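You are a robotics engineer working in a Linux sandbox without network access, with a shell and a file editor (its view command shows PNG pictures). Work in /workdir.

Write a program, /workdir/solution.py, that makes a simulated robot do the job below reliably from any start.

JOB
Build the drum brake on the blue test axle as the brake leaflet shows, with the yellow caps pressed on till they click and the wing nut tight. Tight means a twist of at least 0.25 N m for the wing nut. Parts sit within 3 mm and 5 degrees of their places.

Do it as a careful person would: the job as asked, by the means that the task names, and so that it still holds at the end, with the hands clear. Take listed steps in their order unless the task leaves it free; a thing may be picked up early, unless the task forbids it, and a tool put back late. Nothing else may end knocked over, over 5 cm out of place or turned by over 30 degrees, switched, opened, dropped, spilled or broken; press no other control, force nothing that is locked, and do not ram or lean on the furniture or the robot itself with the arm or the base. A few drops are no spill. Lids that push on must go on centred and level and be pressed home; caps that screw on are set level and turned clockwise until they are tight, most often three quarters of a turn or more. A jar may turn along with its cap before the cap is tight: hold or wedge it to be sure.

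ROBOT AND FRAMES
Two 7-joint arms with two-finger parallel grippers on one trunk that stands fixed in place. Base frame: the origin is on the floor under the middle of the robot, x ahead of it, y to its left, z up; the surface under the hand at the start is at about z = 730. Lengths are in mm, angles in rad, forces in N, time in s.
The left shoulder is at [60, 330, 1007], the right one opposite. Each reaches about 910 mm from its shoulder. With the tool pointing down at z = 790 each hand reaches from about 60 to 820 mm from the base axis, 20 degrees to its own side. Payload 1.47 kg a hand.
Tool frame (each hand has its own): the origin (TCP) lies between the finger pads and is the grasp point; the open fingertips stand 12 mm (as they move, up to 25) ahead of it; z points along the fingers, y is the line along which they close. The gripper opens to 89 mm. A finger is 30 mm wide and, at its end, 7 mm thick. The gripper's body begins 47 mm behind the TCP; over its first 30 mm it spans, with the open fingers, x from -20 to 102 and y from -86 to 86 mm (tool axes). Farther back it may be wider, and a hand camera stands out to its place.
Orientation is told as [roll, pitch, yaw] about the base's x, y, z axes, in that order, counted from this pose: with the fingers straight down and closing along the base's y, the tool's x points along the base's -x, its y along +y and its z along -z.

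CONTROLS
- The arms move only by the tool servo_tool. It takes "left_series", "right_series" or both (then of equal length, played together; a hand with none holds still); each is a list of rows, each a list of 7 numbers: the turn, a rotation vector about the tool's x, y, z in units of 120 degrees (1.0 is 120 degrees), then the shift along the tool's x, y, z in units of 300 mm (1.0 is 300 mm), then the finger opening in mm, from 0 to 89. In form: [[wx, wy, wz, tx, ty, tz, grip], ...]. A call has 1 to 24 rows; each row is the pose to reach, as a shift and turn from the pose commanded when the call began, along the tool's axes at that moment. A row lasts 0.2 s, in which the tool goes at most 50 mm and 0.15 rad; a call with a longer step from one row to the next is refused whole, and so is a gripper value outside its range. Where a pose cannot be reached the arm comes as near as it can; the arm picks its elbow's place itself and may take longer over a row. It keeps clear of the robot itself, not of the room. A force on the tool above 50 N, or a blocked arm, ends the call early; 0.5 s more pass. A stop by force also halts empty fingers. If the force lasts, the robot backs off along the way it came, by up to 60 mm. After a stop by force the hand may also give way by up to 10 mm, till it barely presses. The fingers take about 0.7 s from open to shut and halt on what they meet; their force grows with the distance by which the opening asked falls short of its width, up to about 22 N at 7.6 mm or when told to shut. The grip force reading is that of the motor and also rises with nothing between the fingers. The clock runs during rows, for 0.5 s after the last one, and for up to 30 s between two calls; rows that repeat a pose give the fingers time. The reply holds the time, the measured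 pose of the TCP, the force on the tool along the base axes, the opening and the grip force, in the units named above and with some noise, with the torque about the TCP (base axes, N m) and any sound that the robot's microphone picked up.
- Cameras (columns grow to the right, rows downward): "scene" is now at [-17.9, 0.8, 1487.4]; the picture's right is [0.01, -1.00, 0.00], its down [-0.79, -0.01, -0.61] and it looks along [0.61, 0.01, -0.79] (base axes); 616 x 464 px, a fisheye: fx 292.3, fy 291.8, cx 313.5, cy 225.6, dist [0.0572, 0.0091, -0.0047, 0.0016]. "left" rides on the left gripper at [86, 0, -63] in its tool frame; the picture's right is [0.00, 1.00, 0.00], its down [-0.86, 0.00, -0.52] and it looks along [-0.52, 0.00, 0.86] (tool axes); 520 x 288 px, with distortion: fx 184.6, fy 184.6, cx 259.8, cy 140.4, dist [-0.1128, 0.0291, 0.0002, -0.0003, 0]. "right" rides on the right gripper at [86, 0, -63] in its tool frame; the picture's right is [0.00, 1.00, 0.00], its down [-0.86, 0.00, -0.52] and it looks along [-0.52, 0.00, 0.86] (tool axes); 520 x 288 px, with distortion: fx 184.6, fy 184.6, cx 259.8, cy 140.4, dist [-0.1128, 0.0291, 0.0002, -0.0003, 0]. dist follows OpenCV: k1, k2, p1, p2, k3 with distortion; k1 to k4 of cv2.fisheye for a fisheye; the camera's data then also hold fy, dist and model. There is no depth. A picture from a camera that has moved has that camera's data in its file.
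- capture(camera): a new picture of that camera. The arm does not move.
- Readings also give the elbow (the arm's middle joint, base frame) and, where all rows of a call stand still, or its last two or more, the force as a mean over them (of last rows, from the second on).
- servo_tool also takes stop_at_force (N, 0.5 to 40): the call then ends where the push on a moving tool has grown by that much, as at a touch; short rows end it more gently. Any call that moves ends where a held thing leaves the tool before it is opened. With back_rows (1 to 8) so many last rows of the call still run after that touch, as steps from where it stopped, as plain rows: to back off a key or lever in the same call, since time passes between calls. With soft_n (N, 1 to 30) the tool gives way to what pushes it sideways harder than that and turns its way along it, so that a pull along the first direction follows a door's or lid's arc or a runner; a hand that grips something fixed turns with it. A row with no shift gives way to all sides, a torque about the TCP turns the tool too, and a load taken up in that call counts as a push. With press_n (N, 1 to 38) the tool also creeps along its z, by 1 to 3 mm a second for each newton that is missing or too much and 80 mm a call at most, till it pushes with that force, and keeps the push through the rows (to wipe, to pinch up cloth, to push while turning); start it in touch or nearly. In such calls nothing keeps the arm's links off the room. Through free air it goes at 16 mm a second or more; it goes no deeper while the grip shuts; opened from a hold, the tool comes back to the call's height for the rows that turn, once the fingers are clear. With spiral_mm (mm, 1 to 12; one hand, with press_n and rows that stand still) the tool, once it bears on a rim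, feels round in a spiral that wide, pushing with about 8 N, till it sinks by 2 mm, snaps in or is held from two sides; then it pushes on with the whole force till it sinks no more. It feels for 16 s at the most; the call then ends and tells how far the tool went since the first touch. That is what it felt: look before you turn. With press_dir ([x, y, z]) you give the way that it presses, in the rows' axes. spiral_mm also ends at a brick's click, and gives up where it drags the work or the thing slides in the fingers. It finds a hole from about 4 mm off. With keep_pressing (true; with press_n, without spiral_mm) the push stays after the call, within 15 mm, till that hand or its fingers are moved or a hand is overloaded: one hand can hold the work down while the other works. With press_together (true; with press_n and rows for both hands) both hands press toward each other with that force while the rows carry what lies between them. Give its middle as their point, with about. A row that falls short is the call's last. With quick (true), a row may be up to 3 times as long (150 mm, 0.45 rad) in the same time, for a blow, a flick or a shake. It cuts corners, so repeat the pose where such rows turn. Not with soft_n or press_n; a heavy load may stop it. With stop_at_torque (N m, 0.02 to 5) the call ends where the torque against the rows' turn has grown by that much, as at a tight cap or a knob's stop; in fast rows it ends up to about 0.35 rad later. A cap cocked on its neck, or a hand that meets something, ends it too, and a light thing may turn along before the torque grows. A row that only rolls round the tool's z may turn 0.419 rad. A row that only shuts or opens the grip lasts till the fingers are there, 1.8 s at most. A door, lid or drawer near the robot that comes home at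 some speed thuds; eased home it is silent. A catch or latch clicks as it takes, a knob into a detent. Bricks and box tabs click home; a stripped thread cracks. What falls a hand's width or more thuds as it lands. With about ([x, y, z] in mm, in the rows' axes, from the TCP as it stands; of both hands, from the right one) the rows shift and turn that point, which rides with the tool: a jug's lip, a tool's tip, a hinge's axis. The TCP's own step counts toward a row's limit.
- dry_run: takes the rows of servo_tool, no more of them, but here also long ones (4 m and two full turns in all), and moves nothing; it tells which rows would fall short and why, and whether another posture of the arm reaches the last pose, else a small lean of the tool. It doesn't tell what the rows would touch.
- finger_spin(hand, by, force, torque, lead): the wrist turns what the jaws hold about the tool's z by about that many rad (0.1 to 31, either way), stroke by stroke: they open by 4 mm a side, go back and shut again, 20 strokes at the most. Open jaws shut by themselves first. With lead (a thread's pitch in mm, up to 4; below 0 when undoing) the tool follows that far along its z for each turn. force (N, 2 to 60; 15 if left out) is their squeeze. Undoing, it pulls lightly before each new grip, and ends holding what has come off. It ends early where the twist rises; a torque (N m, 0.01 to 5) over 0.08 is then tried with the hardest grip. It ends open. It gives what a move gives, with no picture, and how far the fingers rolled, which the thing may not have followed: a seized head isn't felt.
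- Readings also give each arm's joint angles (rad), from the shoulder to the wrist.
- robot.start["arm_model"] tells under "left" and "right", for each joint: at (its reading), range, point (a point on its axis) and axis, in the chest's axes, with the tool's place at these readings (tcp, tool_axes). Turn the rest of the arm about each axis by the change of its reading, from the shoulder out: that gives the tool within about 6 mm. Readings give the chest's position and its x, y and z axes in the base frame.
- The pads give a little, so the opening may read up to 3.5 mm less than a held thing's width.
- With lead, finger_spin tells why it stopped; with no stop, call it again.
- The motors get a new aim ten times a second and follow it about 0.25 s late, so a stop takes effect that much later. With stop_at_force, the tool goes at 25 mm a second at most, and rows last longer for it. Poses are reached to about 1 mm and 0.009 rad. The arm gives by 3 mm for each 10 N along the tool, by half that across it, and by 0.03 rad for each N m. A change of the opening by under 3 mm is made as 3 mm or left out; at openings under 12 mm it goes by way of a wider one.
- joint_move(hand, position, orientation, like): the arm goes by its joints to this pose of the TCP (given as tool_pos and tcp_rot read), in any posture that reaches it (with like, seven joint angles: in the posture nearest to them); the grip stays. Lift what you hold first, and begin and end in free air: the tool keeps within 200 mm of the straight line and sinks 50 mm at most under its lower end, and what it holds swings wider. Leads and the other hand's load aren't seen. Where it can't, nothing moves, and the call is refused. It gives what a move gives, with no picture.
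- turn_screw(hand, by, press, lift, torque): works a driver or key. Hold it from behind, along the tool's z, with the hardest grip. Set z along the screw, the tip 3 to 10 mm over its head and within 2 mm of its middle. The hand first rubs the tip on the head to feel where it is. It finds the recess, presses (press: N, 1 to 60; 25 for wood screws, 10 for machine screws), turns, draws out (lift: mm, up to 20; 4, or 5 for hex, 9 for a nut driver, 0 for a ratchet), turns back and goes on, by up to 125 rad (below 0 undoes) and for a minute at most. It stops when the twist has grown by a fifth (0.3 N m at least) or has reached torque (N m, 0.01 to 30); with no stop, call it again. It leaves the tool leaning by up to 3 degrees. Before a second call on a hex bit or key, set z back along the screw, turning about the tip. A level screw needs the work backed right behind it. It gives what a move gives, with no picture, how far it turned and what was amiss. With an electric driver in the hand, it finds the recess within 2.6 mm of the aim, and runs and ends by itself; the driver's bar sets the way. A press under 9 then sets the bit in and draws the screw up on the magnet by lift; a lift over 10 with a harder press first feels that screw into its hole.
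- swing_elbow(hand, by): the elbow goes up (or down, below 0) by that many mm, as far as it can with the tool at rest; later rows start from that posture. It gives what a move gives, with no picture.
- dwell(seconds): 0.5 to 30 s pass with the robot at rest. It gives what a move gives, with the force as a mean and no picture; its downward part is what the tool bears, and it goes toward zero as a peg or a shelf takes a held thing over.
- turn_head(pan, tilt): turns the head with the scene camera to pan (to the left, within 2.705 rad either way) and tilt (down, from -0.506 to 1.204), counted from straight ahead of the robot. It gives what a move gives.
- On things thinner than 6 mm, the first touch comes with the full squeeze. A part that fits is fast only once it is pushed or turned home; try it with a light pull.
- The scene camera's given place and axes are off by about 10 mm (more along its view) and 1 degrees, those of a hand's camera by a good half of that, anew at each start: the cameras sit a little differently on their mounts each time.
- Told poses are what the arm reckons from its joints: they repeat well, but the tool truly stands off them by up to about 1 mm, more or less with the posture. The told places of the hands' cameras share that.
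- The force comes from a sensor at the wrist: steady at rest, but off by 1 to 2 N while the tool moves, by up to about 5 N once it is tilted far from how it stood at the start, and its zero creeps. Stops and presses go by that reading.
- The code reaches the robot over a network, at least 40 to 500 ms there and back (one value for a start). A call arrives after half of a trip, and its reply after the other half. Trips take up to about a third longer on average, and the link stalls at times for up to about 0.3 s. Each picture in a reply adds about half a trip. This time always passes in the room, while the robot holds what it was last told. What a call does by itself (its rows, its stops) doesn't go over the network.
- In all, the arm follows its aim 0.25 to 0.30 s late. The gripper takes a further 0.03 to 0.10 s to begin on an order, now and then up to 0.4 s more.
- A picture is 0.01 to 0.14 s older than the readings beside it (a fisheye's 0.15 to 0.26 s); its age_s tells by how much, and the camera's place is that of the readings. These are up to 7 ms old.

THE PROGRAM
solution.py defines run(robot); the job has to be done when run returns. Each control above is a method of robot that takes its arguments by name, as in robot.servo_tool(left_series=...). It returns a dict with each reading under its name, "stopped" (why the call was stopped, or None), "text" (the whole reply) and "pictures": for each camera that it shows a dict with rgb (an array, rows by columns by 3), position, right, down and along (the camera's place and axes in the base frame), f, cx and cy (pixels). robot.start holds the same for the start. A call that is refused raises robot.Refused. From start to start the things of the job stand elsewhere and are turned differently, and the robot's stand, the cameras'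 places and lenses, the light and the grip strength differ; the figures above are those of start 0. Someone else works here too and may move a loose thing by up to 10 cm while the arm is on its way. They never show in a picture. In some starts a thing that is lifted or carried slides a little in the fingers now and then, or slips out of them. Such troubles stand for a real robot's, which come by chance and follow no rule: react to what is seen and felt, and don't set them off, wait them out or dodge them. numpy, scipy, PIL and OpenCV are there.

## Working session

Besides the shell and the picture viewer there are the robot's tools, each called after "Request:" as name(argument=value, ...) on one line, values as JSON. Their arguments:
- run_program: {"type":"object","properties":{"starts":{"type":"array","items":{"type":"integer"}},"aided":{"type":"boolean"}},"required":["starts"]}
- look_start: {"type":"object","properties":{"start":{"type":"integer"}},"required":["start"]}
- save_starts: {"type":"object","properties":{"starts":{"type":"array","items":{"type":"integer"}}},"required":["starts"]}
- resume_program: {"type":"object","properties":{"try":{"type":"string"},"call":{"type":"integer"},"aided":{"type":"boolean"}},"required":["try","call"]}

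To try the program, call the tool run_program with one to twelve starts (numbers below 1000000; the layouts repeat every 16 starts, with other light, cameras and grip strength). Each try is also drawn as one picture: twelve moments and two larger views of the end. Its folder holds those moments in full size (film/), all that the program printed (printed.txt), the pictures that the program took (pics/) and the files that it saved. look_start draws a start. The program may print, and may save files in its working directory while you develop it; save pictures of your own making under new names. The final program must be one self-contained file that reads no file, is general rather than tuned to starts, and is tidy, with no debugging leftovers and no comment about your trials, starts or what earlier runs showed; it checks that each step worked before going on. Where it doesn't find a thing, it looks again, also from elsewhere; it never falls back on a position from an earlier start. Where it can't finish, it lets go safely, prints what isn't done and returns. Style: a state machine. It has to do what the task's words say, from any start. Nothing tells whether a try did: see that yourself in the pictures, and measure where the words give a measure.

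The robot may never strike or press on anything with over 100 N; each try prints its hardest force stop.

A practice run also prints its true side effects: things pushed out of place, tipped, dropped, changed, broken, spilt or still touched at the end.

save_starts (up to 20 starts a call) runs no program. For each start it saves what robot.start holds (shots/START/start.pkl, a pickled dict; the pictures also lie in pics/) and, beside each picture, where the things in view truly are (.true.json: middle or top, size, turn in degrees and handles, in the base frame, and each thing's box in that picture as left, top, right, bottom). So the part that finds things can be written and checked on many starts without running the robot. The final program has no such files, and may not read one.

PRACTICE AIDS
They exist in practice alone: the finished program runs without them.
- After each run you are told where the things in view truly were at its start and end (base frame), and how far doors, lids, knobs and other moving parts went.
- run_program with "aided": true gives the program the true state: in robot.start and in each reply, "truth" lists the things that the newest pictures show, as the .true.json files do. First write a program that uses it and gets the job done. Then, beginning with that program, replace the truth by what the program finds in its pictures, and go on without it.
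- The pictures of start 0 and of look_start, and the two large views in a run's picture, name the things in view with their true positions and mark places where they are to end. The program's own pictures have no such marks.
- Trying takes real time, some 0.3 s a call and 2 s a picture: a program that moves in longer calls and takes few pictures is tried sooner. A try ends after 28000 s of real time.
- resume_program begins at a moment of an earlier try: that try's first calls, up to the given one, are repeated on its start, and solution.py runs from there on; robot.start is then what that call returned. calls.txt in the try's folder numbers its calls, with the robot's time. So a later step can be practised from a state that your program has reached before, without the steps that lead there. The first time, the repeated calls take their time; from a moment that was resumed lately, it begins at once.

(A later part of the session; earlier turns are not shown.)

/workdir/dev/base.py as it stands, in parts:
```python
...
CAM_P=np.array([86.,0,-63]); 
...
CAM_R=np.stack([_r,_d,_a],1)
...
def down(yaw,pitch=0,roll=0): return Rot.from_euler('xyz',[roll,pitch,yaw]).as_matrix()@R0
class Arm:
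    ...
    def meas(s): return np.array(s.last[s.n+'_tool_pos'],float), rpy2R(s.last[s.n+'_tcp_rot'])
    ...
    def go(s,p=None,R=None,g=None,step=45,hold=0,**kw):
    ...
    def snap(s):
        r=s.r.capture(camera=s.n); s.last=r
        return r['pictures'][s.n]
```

View /workdir/pics/m.png

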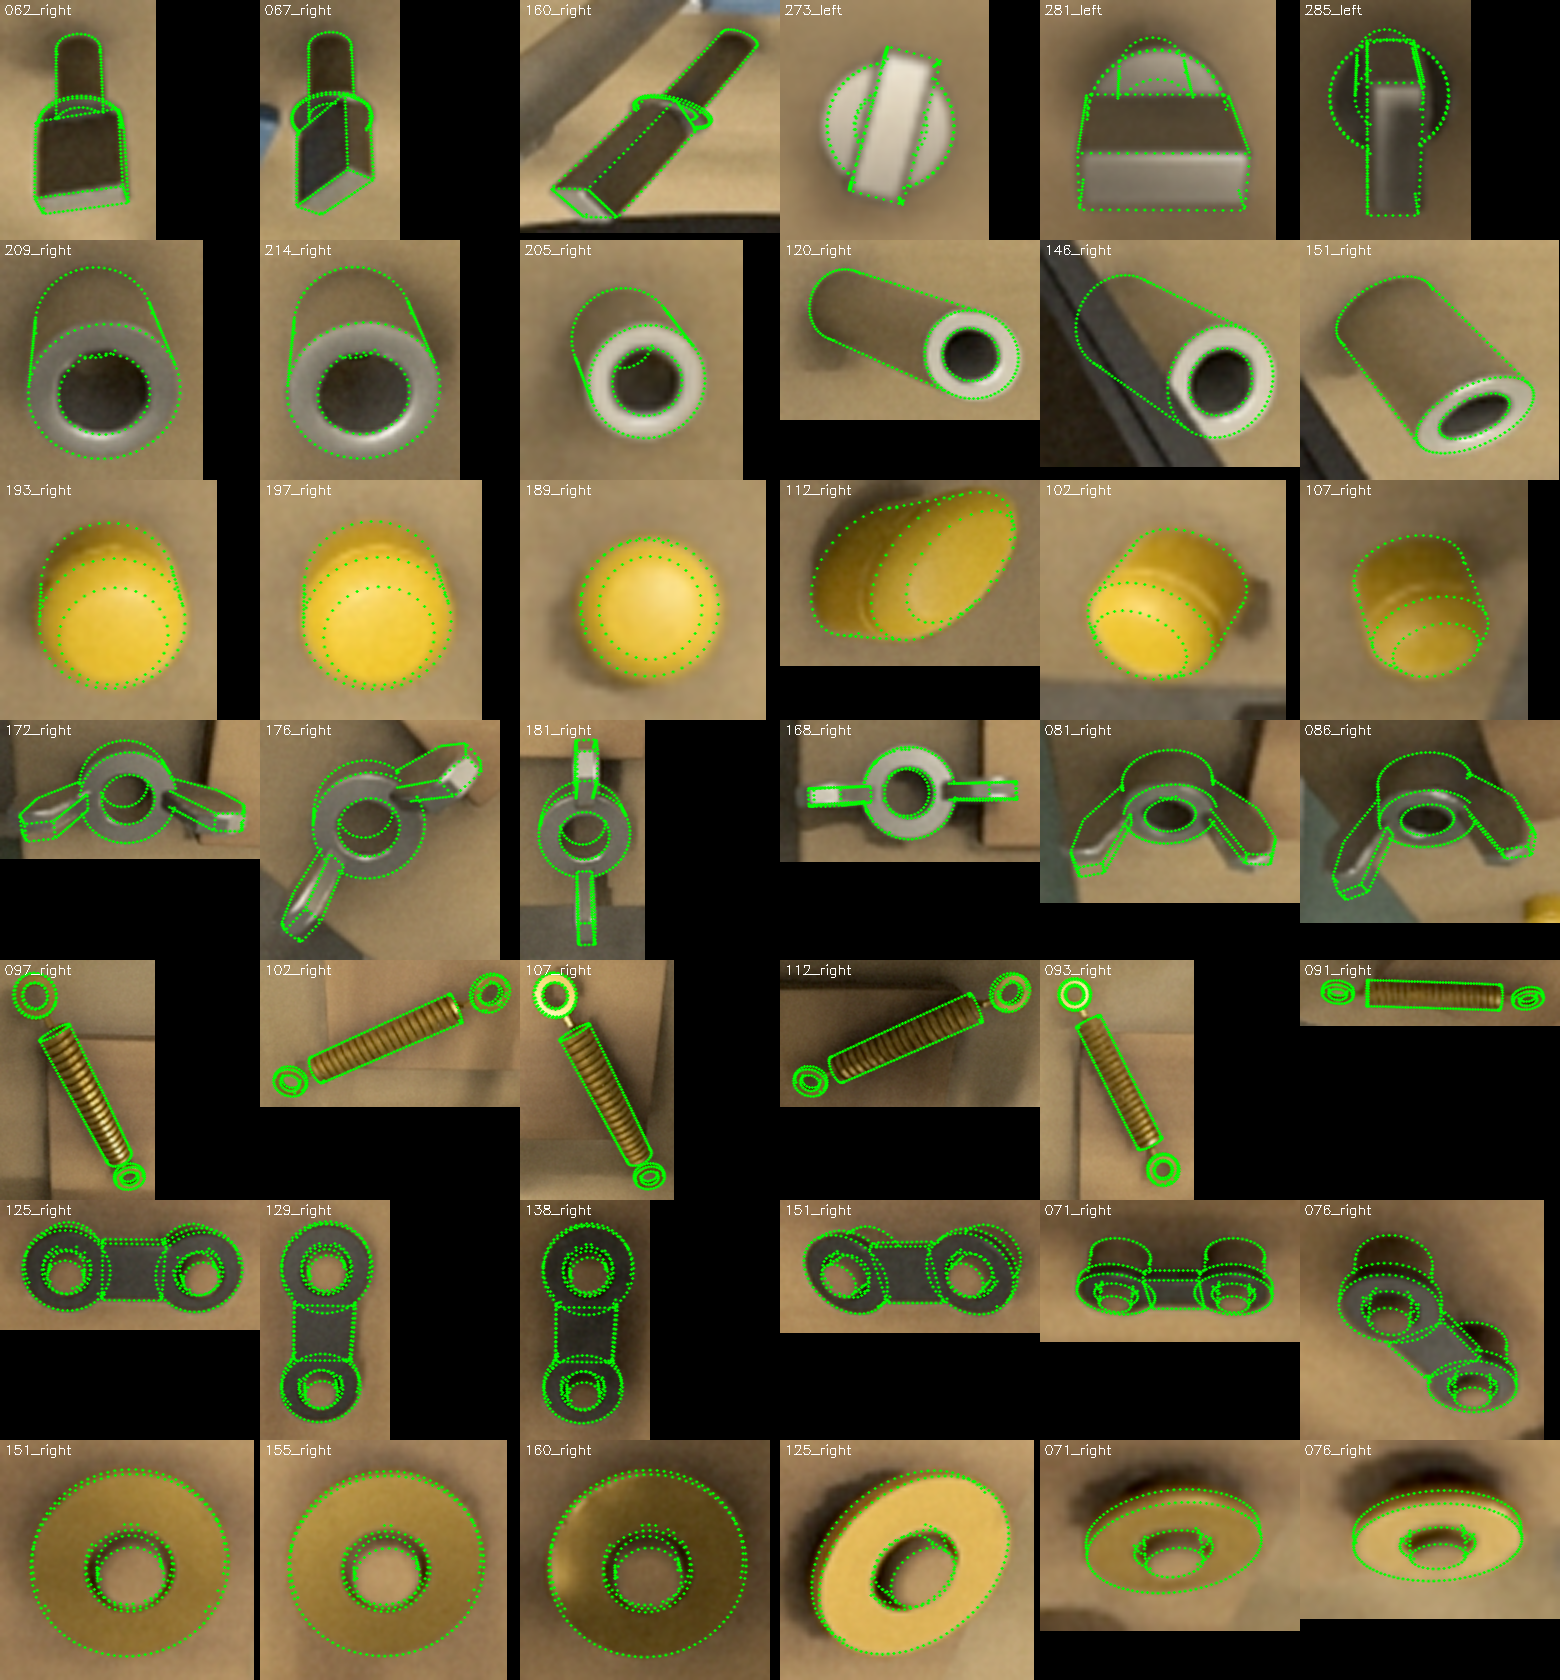

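```bash
cd /workdir/dev
cat > ex5.py <<'E'
def run(robot):
    L=Arm(robot,'left'); R=Arm(robot,'right')
    L.go([300,400,1050])
    A=np.array([459.9,50.0])
    Rr=down(0)
    R.go([460,0,900],Rr,g=20,hold=3)
    def probe(dx,dy,g,z0,z1):
        p=np.array([A[0]+dx,A[1]+dy,z0]); R.go([R.p[0],R.p[1],max(R.p[2],z0)],g=g); R.go(p,hold=2)
        import io,contextlib
        with contextlib.redirect_stdout(io.StringIO()):
            r=R.go([p[0],p[1],z1],step=4,stop_at_force=3)
        q=r['right_tool_pos']; print('g',g,'axle at tool x,y',round(q[0]-A[0],1),round(A[1]-q[1],1),'axle top at tool z',round(q[2]-838,1),'F',r['right_wrist_force'],bool(r['stopped']))
        R.go([p[0],p[1],z0])
    for e in [5,7,8,9,10,11,12,14,16,19,22,26,30,35,40]:
        probe(0,-(10+e+6),20,868,795)
    for e in [10,12,13,14,15,16,17,18,20]:
        probe(e+6,-13,20,868,795)
    for e in [14,16,18]:
        probe(-e-6,-13,20,868,795)
    for e in [15,17,20]:
        probe(e+6,-36,20,868,795)
    probe(0,0,28,868,780); probe(0,0,16,868,780); probe(30,0,16,868,780); probe(60,0,16,868,770);probe(86,0,16,868,770); probe(-30,0,16,868,780)
E
cat base.py ex5.py > ../solution.py
```

```text
(no output)
```

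Request:
run_program(starts=[0])

```text
start 0: the program ran to its end; ended at 257 s after 148 calls; force stops 2, the hardest at 50 N; side effects: none; picture: runs/007_start0/film.png
truly, at the start (base frame, mm): backing plate middle [354.0, 282.0, 749.0], turned 97.0 degrees; brake cam middle [375.0, 116.0, 752.0], turned 75.0 degrees; leading shoe middle [314.0, -53.0, 741.0], turned -180.0 degrees; trailing shoe middle [334.0, -175.0, 741.0], turned -5.0 degrees; return spring middle [528.0, 171.0, 735.0], turned 45.0 degrees; return spring middle [452.0, -276.0, 745.0], turned -153.0 degrees; link plate middle [523.0, -154.0, 749.0], turned -91.0 degrees; axle sleeve middle [590.0, 21.0, 744.0], turned 95.0 degrees; brake drum middle [564.0, 301.0, 756.0], turned -96.0 degrees; axle washer middle [524.0, -91.0, 749.0], turned -91.0 degrees; pin cap middle [674.0, -294.0, 736.0], turned -129.0 degrees; pin cap middle [376.0, -319.0, 736.0], turned 67.0 degrees; wing nut middle [596.0, -311.0, 744.0], turned 92.0 degrees; brake parts board middle [523.0, -179.0, 747.0], turned -91.0 degrees
truly, at the end (base frame, mm): backing plate middle [354.0, 282.0, 749.0], turned 97.0 degrees; brake cam middle [375.0, 116.0, 752.0], turned 75.0 degrees; leading shoe middle [314.0, -53.0, 741.0], turned -180.0 degrees; trailing shoe middle [334.0, -175.0, 741.0], turned -5.0 degrees; return spring middle [528.0, 171.0, 735.0], turned 45.0 degrees; return spring middle [452.0, -276.0, 745.0], turned -153.0 degrees; link plate middle [523.0, -154.0, 749.0], turned -91.0 degrees; axle sleeve middle [590.0, 21.0, 744.0], turned 95.0 degrees; brake drum middle [564.0, 301.0, 756.0], turned -96.0 degrees; axle washer middle [524.0, -91.0, 749.0], turned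 -91.0 degrees; pin cap middle [674.0, -294.0, 736.0], turned -129.0 degrees; pin cap middle [376.0, -319.0, 736.0], turned 67.0 degrees; wing nut middle [596.0, -311.0, 744.0], turned 92.0 degrees; brake parts board middle [523.0, -179.0, 747.0], turned -91.0 degrees; brake leaflet middle [769.0, -9.0, 863.0], turned -86.0 degrees; red tape gun middle [443.0, 492.0, 759.0], turned 5.0 degrees
truly, parts that move: brown carton right bottom flap turns from 90 (shut) to 0 (open) degrees: -0 at the start, -0 to -0 on the way, -0 at the end
 37.6 axle top at tool z -23.3 F [-0.1, -0.6, 0.5] True
g 20 axle at tool x,y 0.6 42.4 axle top at tool z -29.1 F [-0.5, -0.6, 0.7] True
g 20 axle at tool x,y 0.4 45.8 axle top at tool z -30.4 F [0.0, -0.1, 0.4] True
g 20 axle at tool x,y -0.1 50.8 axle top at tool z -32.7 F [-0.2, -0.6, 1.5] True
g 20 axle at tool x,y 0.1 56.4 axle top at tool z -35.2 F [-0.1, -0.2, 0.5] True
g 20 axle at tool x,y 14.7 12.8 axle top at tool z 26.2 F [0.0, 0.2, 0.1] True
g 20 axle at tool x,y 18.7 13.2 axle top at tool z 26.3 F [-0.2, -0.1, 0.8] True
g 20 axle at tool x,y 18.4 12.6 axle top at tool z 26.2 F [0.3, 0.2, 0.4] True
g 20 axle at tool x,y 20.9 13.3 axle top at tool z -43.4 F [0.1, 0.2, 0.0] False
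!! right stopped in row 2 (right hand): the force on the tool passed its limit at 50 N (the readings are from after the stop); the commanded pose is now the measured one [480.7  35.3 805.8] [479.9  37.  868. ]
!! right stopped in row 2 (right hand): the force on the tool passed its limit at 50 N (the readings are from after the stop); the commanded pose is now the measured one [480.7  36.1 834.8] [480.7  35.3 868. ]
g 20 axle at tool x,y 21.2 13.2 axle top at tool z -43.0 F [0.0, 0.1, 0.1] False
g 20 axle at tool x,y 22.4 13.0 axle top at tool z -42.9 F [0.0, 0.1, 0.2] False
g 20 axle at tool x,y 23.2 12.8 axle top at tool z -43.0 F [-0.2, 0.4, -0.2] False
g 20 axle at tool x,y 24.5 13.4 axle top at tool z -42.9 F [0.1, 0.3, 0.0] False
g 20 axle at tool x,y 25.9 13.1 axle top at tool z -43.2 F [-0.2, 0.2, 0.1] False
g 20 axle at tool x,y -20.2 13.7 axle top at tool z 26.2 F [-0.2, 0.4, 0.7] True
g 20 axle at tool x,y -21.7 12.7 axle top at tool z -43.1 F [0.0, 0.3, 0.3] False
g 20 axle at tool x,y -23.4 13.1 axle top at tool z -43.2 F [0.1, 0.5, 0.1] False
g 20 axle at tool x,y 21.6 35.8 axle top at tool z -42.7 F [0.1, 0.3, 0.1] False
g 20 axle at tool x,y 23.4 35.9 axle top at tool z -42.7 F [0.1, 0.3, 0.1] False
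g 20 axle at tool x,y 26.8 35.6 axle top at tool z -42.7 F [0.0, 0.1, 0.1] False
g 28 axle at tool x,y 1.2 0.0 axle top at tool z -45.4 F [-0.1, 0.3, 0.1] True
g 16 axle at tool x,y -0.8 -0.6 axle top at tool z -45.5 F [-0.3, 0.0, 0.7] True
g 16 axle at tool x,y 30.4 0.0 axle top at tool z -45.3 F [-0.3, 0.3, 0.3] True
g 16 axle at tool x,y 59.7 0.3 axle top at tool z -68.0 F [-0.1, 0.3, -0.1] False
g 16 axle at tool x,y 85.0 0.7 axle top at tool z -67.4 F [-0.2, 0.4, 0.5] True
g 16 axle at tool x,y -30.2 -0.6 axle top at tool z -52.7 F [-0.2, 0.4, 0.7] True
```

```bash
cd /workdir; cat runs/007*/printed.txt
```

```text
g 20 axle at tool x,y -0.2 21.7 axle top at tool z 24.9 F [-0.2, -0.7, 0.1] True
g 20 axle at tool x,y 0.7 23.0 axle top at tool z 18.6 F [0.1, -0.4, 0.4] True
g 20 axle at tool x,y 0.0 23.1 axle top at tool z 18.6 F [0.1, 0.0, 0.3] True
g 20 axle at tool x,y 0.0 25.0 axle top at tool z 18.5 F [0.1, 0.0, 0.2] True
g 20 axle at tool x,y 0.1 26.0 axle top at tool z 18.2 F [-0.1, 0.1, 0.3] True
g 20 axle at tool x,y -0.2 27.2 axle top at tool z 18.5 F [0.0, 0.3, 0.3] True
g 20 axle at tool x,y -0.4 28.1 axle top at tool z 18.4 F [-0.2, -0.1, 0.6] True
g 20 axle at tool x,y 0.7 30.2 axle top at tool z -15.7 F [-0.1, -0.7, 0.1] True
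g 20 axle at tool x,y 0.3 32.3 axle top at tool z -17.4 F [0.0, -0.4, 0.6] True
g 20 axle at tool x,y -0.4 34.6 axle top at tool z -20.0 F [-0.4, -0.8, 0.7] True
g 20 axle at tool x,y -0.7 37.6 axle top at tool z -23.3 F [-0.1, -0.6, 0.5] True
g 20 axle at tool x,y 0.6 42.4 axle top at tool z -29.1 F [-0.5, -0.6, 0.7] True
g 20 axle at tool x,y 0.4 45.8 axle top at tool z -30.4 F [0.0, -0.1, 0.4] True
g 20 axle at tool x,y -0.1 50.8 axle top at tool z -32.7 F [-0.2, -0.6, 1.5] True
g 20 axle at tool x,y 0.1 56.4 axle top at tool z -35.2 F [-0.1, -0.2, 0.5] True
g 20 axle at tool x,y 14.7 12.8 axle top at tool z 26.2 F [0.0, 0.2, 0.1] True
g 20 axle at tool x,y 18.7 13.2 axle top at tool z 26.3 F [-0.2, -0.1, 0.8] True
g 20 axle at tool x,y 18.4 12.6 axle top at tool z 26.2 F [0.3, 0.2, 0.4] True
g 20 axle at tool x,y 20.9 13.3 axle top at tool z -43.4 F [0.1, 0.2, 0.0] False
!! right stopped in row 2 (right hand): the force on the tool passed its limit at 50 N (the readings are from after the stop); the commanded pose is now the measured one [480.7  35.3 805.8] [479.9  37.  868. ]
!! right stopped in row 2 (right hand): the force on the tool passed its limit at 50 N (the readings are from after the stop); the commanded pose is now the measured one [480.7  36.1 834.8] [480.7  35.3 868. ]
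g 20 axle at tool x,y 21.2 13.2 axle top at tool z -43.0 F [0.0, 0.1, 0.1] False
g 20 axle at tool x,y 22.4 13.0 axle top at tool z -42.9 F [0.0, 0.1, 0.2] False
g 20 axle at tool x,y 23.2 12.8 axle top at tool z -43.0 F [-0.2, 0.4, -0.2] False
g 20 axle at tool x,y 24.5 13.4 axle top at tool z -42.9 F [0.1, 0.3, 0.0] False
g 20 axle at tool x,y 25.9 13.1 axle top at tool z -43.2 F [-0.2, 0.2, 0.1] False
g 20 axle at tool x,y -20.2 13.7 axle top at tool z 26.2 F [-0.2, 0.4, 0.7] True
g 20 axle at tool x,y -21.7 12.7 axle top at tool z -43.1 F [0.0, 0.3, 0.3] False
g 20 axle at tool x,y -23.4 13.1 axle top at tool z -43.2 F [0.1, 0.5, 0.1] False
g 20 axle at tool x,y 21.6 35.8 axle top at tool z -42.7 F [0.1, 0.3, 0.1] False
g 20 axle at tool x,y 23.4 35.9 axle top at tool z -42.7 F [0.1, 0.3, 0.1] False
g 20 axle at tool x,y 26.8 35.6 axle top at tool z -42.7 F [0.0, 0.1, 0.1] False
g 28 axle at tool x,y 1.2 0.0 axle top at tool z -45.4 F [-0.1, 0.3, 0.1] True
g 16 axle at tool x,y -0.8 -0.6 axle top at tool z -45.5 F [-0.3, 0.0, 0.7] True
g 16 axle at tool x,y 30.4 0.0 axle top at tool z -45.3 F [-0.3, 0.3, 0.3] True
g 16 axle at tool x,y 59.7 0.3 axle top at tool z -68.0 F [-0.1, 0.3, -0.1] False
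g 16 axle at tool x,y 85.0 0.7 axle top at tool z -67.4 F [-0.2, 0.4, 0.5] True
g 16 axle at tool x,y -30.2 -0.6 axle top at tool z -52.7 F [-0.2, 0.4, 0.7] True
```

```bash
cd /workdir/dev
cat > ex6.py <<'E'
def run(robot):
    L=Arm(robot,'left'); R=Arm(robot,'right')
    L.go([300,400,1050])
    np.set_printoptions(precision=2,suppress=True)
    def err(p,Rr):
        pm,Rm=R.meas(); return pm-p, Rot.from_matrix(Rm@Rr.T).as_rotvec()
    rng=np.random.default_rng(0)
    for i in range(5):
        p=np.array([460,0,880.])+rng.uniform(-40,40,3)*[2,2,.3]; Rr=down(rng.uniform(-2,0))
        R.go(p,Rr); e=err(p,Rr); print('move',e[0],e[1]*1000)
        for k in range(2):
            R.last=robot.dwell(seconds=0.5); e=err(p,Rr); print('  dwell',e[0],e[1]*1000)
        c=R.snap(); Rc=np.stack([c['right'],c['down'],c['along']],1); Rt=Rc@CAM_R.T; print('  cam',c['position']-Rt@CAM_P-p,Rot.from_matrix(Rt@Rr.T).as_rotvec()*1000, Rt.T@(c['position']-R.meas()[0]))
        R.go(); e=err(p,Rr); print('  zero',e[0],e[1]*1000)
        for k in range(4):
            R.go(R.p-e[0],Rot.from_rotvec(-e[1]).as_matrix()@R.R); e=err(p,Rr); print('  corr',e[0],e[1]*1000)
        for k in range(4):
            p=p-[0,0,3]; R.go(R.p-[0,0,3]); e=err(p,Rr); print('  down',e[0],e[1]*1000)
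    print(robot.dry_run(right_series=[[0,0,0,-1.5,0,0,89]]))
    r=robot.dry_run(right_series=[[0,0,0,0,0,-0.1,89]]); print(r['text'])
E
cat base.py ex6.py > ../solution.py
```

```text
(no output)
```

Request:
run_program(starts=[0])

```text
start 0: the program crashed; ended at 8 s after 5 calls; force stops 0; side effects: none; picture: runs/008_start0/film.png
truly, at the start (base frame, mm): backing plate middle [354.0, 282.0, 749.0], turned 97.0 degrees; brake cam middle [375.0, 116.0, 752.0], turned 75.0 degrees; leading shoe middle [314.0, -53.0, 741.0], turned -180.0 degrees; trailing shoe middle [334.0, -175.0, 741.0], turned -5.0 degrees; return spring middle [528.0, 171.0, 735.0], turned 45.0 degrees; return spring middle [452.0, -276.0, 745.0], turned -153.0 degrees; link plate middle [523.0, -154.0, 749.0], turned -91.0 degrees; axle sleeve middle [590.0, 21.0, 744.0], turned 95.0 degrees; brake drum middle [564.0, 301.0, 756.0], turned -96.0 degrees; axle washer middle [524.0, -91.0, 749.0], turned -91.0 degrees; pin cap middle [674.0, -294.0, 736.0], turned -129.0 degrees; pin cap middle [376.0, -319.0, 736.0], turned 67.0 degrees; wing nut middle [596.0, -311.0, 744.0], turned 92.0 degrees; brake parts board middle [523.0, -179.0, 747.0], turned -91.0 degrees
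truly, at the end (base frame, mm): backing plate middle [354.0, 282.0, 749.0], turned 97.0 degrees; brake cam middle [375.0, 116.0, 752.0], turned 75.0 degrees; leading shoe middle [314.0, -53.0, 741.0], turned -180.0 degrees; trailing shoe middle [334.0, -175.0, 741.0], turned -5.0 degrees; return spring middle [528.0, 171.0, 735.0], turned 45.0 degrees; return spring middle [452.0, -276.0, 745.0], turned -153.0 degrees; link plate middle [523.0, -154.0, 749.0], turned -91.0 degrees; axle sleeve middle [590.0, 21.0, 744.0], turned 95.0 degrees; brake drum middle [564.0, 301.0, 756.0], turned -96.0 degrees; axle washer middle [524.0, -91.0, 749.0], turned -91.0 degrees; pin cap middle [674.0, -294.0, 736.0], turned -129.0 degrees; pin cap middle [376.0, -319.0, 736.0], turned 67.0 degrees; wing nut middle [596.0, -311.0, 744.0], turned 92.0 degrees; brake parts board middle [523.0, -179.0, 747.0], turned -91.0 degrees; brake leaflet middle [769.0, -9.0, 863.0], turned -86.0 degrees; red tape gun middle [443.0, 492.0, 759.0], turned 5.0 degrees
truly, parts that move: brown carton right bottom flap turns from 90 (shut) to 0 (open) degrees: -0 at the start, -0 to -0 on the way, -0 at the end
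move [ 0.09 -0.67 -0.68] [-3.69  1.54  0.94]
  dwell [-0.31 -0.07  0.12] [-0.77 -1.85  1.94]
  dwell [-0.31 -0.07  0.02] [-1.15 -2.77  1.94]
Traceback (most recent call last):
  File "solution.py", line 55, in run
    c=R.snap(); Rc=np.stack([c['right'],c['down'],c['along']],1); Rt=Rc@CAM_R.T; print('  cam',c['position']-Rt@CAM_P-p,Rot.from_matrix(Rt@Rr.T).as_rotvec()*1000, Rt.T@(c['position']-R.meas()[0]))
                                                                                                                                                                                       ~~~~~~^^
  File "solution.py", line 14, in meas
    def meas(s): return np.array(s.last[s.n+'_tool_pos'],float), rpy2R(s.last[s.n+'_tcp_rot'])
                                 ~~~~~~^^^^^^^^^^^^^^^^^
KeyError: 'right_tool_pos'
```

```bash
cd /workdir; cat runs/008*/printed.txt | cut -c1-700
```

```text
move [ 0.09 -0.67 -0.68] [-3.69  1.54  0.94]
  dwell [-0.31 -0.07  0.12] [-0.77 -1.85  1.94]
  dwell [-0.31 -0.07  0.02] [-1.15 -2.77  1.94]
Traceback (most recent call last):
  File "solution.py", line 55, in run
    c=R.snap(); Rc=np.stack([c['right'],c['down'],c['along']],1); Rt=Rc@CAM_R.T; print('  cam',c['position']-Rt@CAM_P-p,Rot.from_matrix(Rt@Rr.T).as_rotvec()*1000, Rt.T@(c['position']-R.meas()[0]))
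                                                                                                                                                                                       ~~~~~~^^
  File "solution.py", line 14, in meas
    def meas(s): return np.array(s.last[s.n+'_tool_pos'],float), rpy2R(s.last[s.n+'_tcp_rot'])
                                 ~~~~~~^^^^^^^^^^^^^^^^^
KeyError: 'right_tool_pos'
```

```bash
cd /workdir; ls; ls dev; cat dev/base.py; cat dev/ex6.py
```

```text
dev
pics
runs
shots
solution.py
start0
P0.json
P1.json
P2.json
P3.json
P4.json
P5.json
base.py
c1.py
c2.py
c3.py
c4.py
c5.py
cam.py
crop.py
devfit.py
ex1.py
ex2.py
ex3.py
ex4.py
ex5.py
ex6.py
mont.py
p10_geom.py
import numpy as np, cv2, pickle, json
from scipy.spatial.transform import Rotation as Rot
R0=np.diag([-1.,1,-1])
CAM_P=np.array([86.,0,-63]); 
_a=np.array([-0.5177,0,0.8556]); _d=np.array([-0.8556,0,-0.5177]); _r=np.array([0,1.,0])
CAM_R=np.stack([_r,_d,_a],1)
def rpy2R(r): return Rot.from_euler('xyz',r).as_matrix()@R0
def R2rpy(R): return Rot.from_matrix(R@R0.T).as_euler('xyz')
def down(yaw,pitch=0,roll=0): return Rot.from_euler('xyz',[roll,pitch,yaw]).as_matrix()@R0
class Arm:
    def __init__(s,robot,name):
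        s.r=robot; s.n=name; s.last=robot.start
        s.p=np.array(robot.start[name+'_tool_pos'],float); s.R=rpy2R(robot.start[name+'_tcp_rot']); s.g=min(89,robot.start[name+'_gripper_width'])
    def meas(s): return np.array(s.last[s.n+'_tool_pos'],float), rpy2R(s.last[s.n+'_tcp_rot'])
    def rows(s,poses,**kw):
        rows=[]
        for p,R,g in poses:
            w=Rot.from_matrix(s.R.T@R).as_rotvec()/np.radians(120); t=s.R.T@(p-s.p)/300
            rows.append([*map(float,w),*map(float,t),float(g)])
        s.last=s.r.servo_tool(**{s.n+'_series':rows},**kw)
        s.p,s.R,s.g=poses[-1]
        pm,Rm=s.meas()
        if s.last['stopped'] or np.linalg.norm(pm-s.p)>5:
            print('!!',s.n,s.last['stopped'],pm,s.p)
            s.p,s.R=pm,Rm
        return s.last
    def go(s,p=None,R=None,g=None,step=45,hold=0,**kw):
        p=s.p if p is None else np.array(p,float); R=s.R if R is None else R; g=s.g if g is None else g
        w=Rot.from_matrix(s.R.T@R).as_rotvec()
        n=int(max(1,np.ceil(np.linalg.norm(p-s.p)/step),np.ceil(np.linalg.norm(w)/0.14)))
        poses=[(s.p+(p-s.p)*k/n,s.R@Rot.from_rotvec(w*k/n).as_matrix(),g) for k in range(1,n+1)]
        poses+= [poses[-1]]*hold
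        for i in range(0,len(poses),24):
            r=s.rows(poses[i:i+24],**kw)
            if r['stopped']: break
        return r
    def cam(s,target,R,dist):
        Rc=R@CAM_R
        return s.go(np.array(target)-Rc[:,2]*dist-R@CAM_P,R,hold=2)
    def snap(s):
        r=s.r.capture(camera=s.n); s.last=r
        return r['pictures'][s.n]
def run(robot):
    L=Arm(robot,'left'); R=Arm(robot,'right')
    L.go([300,400,1050])
    np.set_printoptions(precision=2,suppress=True)
    def err(p,Rr):
        pm,Rm=R.meas(); return pm-p, Rot.from_matrix(Rm@Rr.T).as_rotvec()
    rng=np.random.default_rng(0)
    for i in range(5):
        p=np.array([460,0,880.])+rng.uniform(-40,40,3)*[2,2,.3]; Rr=down(rng.uniform(-2,0))
        R.go(p,Rr); e=err(p,Rr); print('move',e[0],e[1]*1000)
        for k in range(2):
            R.last=robot.dwell(seconds=0.5); e=err(p,Rr); print('  dwell',e[0],e[1]*1000)
        c=R.snap(); Rc=np.stack([c['right'],c['down'],c['along']],1); Rt=Rc@CAM_R.T; print('  cam',c['position']-Rt@CAM_P-p,Rot.from_matrix(Rt@Rr.T).as_rotvec()*1000, Rt.T@(c['position']-R.meas()[0]))
        R.go(); e=err(p,Rr); print('  zero',e[0],e[1]*1000)
        for k in range(4):
            R.go(R.p-e[0],Rot.from_rotvec(-e[1]).as_matrix()@R.R); e=err(p,Rr); print('  corr',e[0],e[1]*1000)
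        for k in range(4):
            p=p-[0,0,3]; R.go(R.p-[0,0,3]); e=err(p,Rr); print('  down',e[0],e[1]*1000)
    print(robot.dry_run(right_series=[[0,0,0,-1.5,0,0,89]]))
    r=robot.dry_run(right_series=[[0,0,0,0,0,-0.1,89]]); print(r['text'])
```

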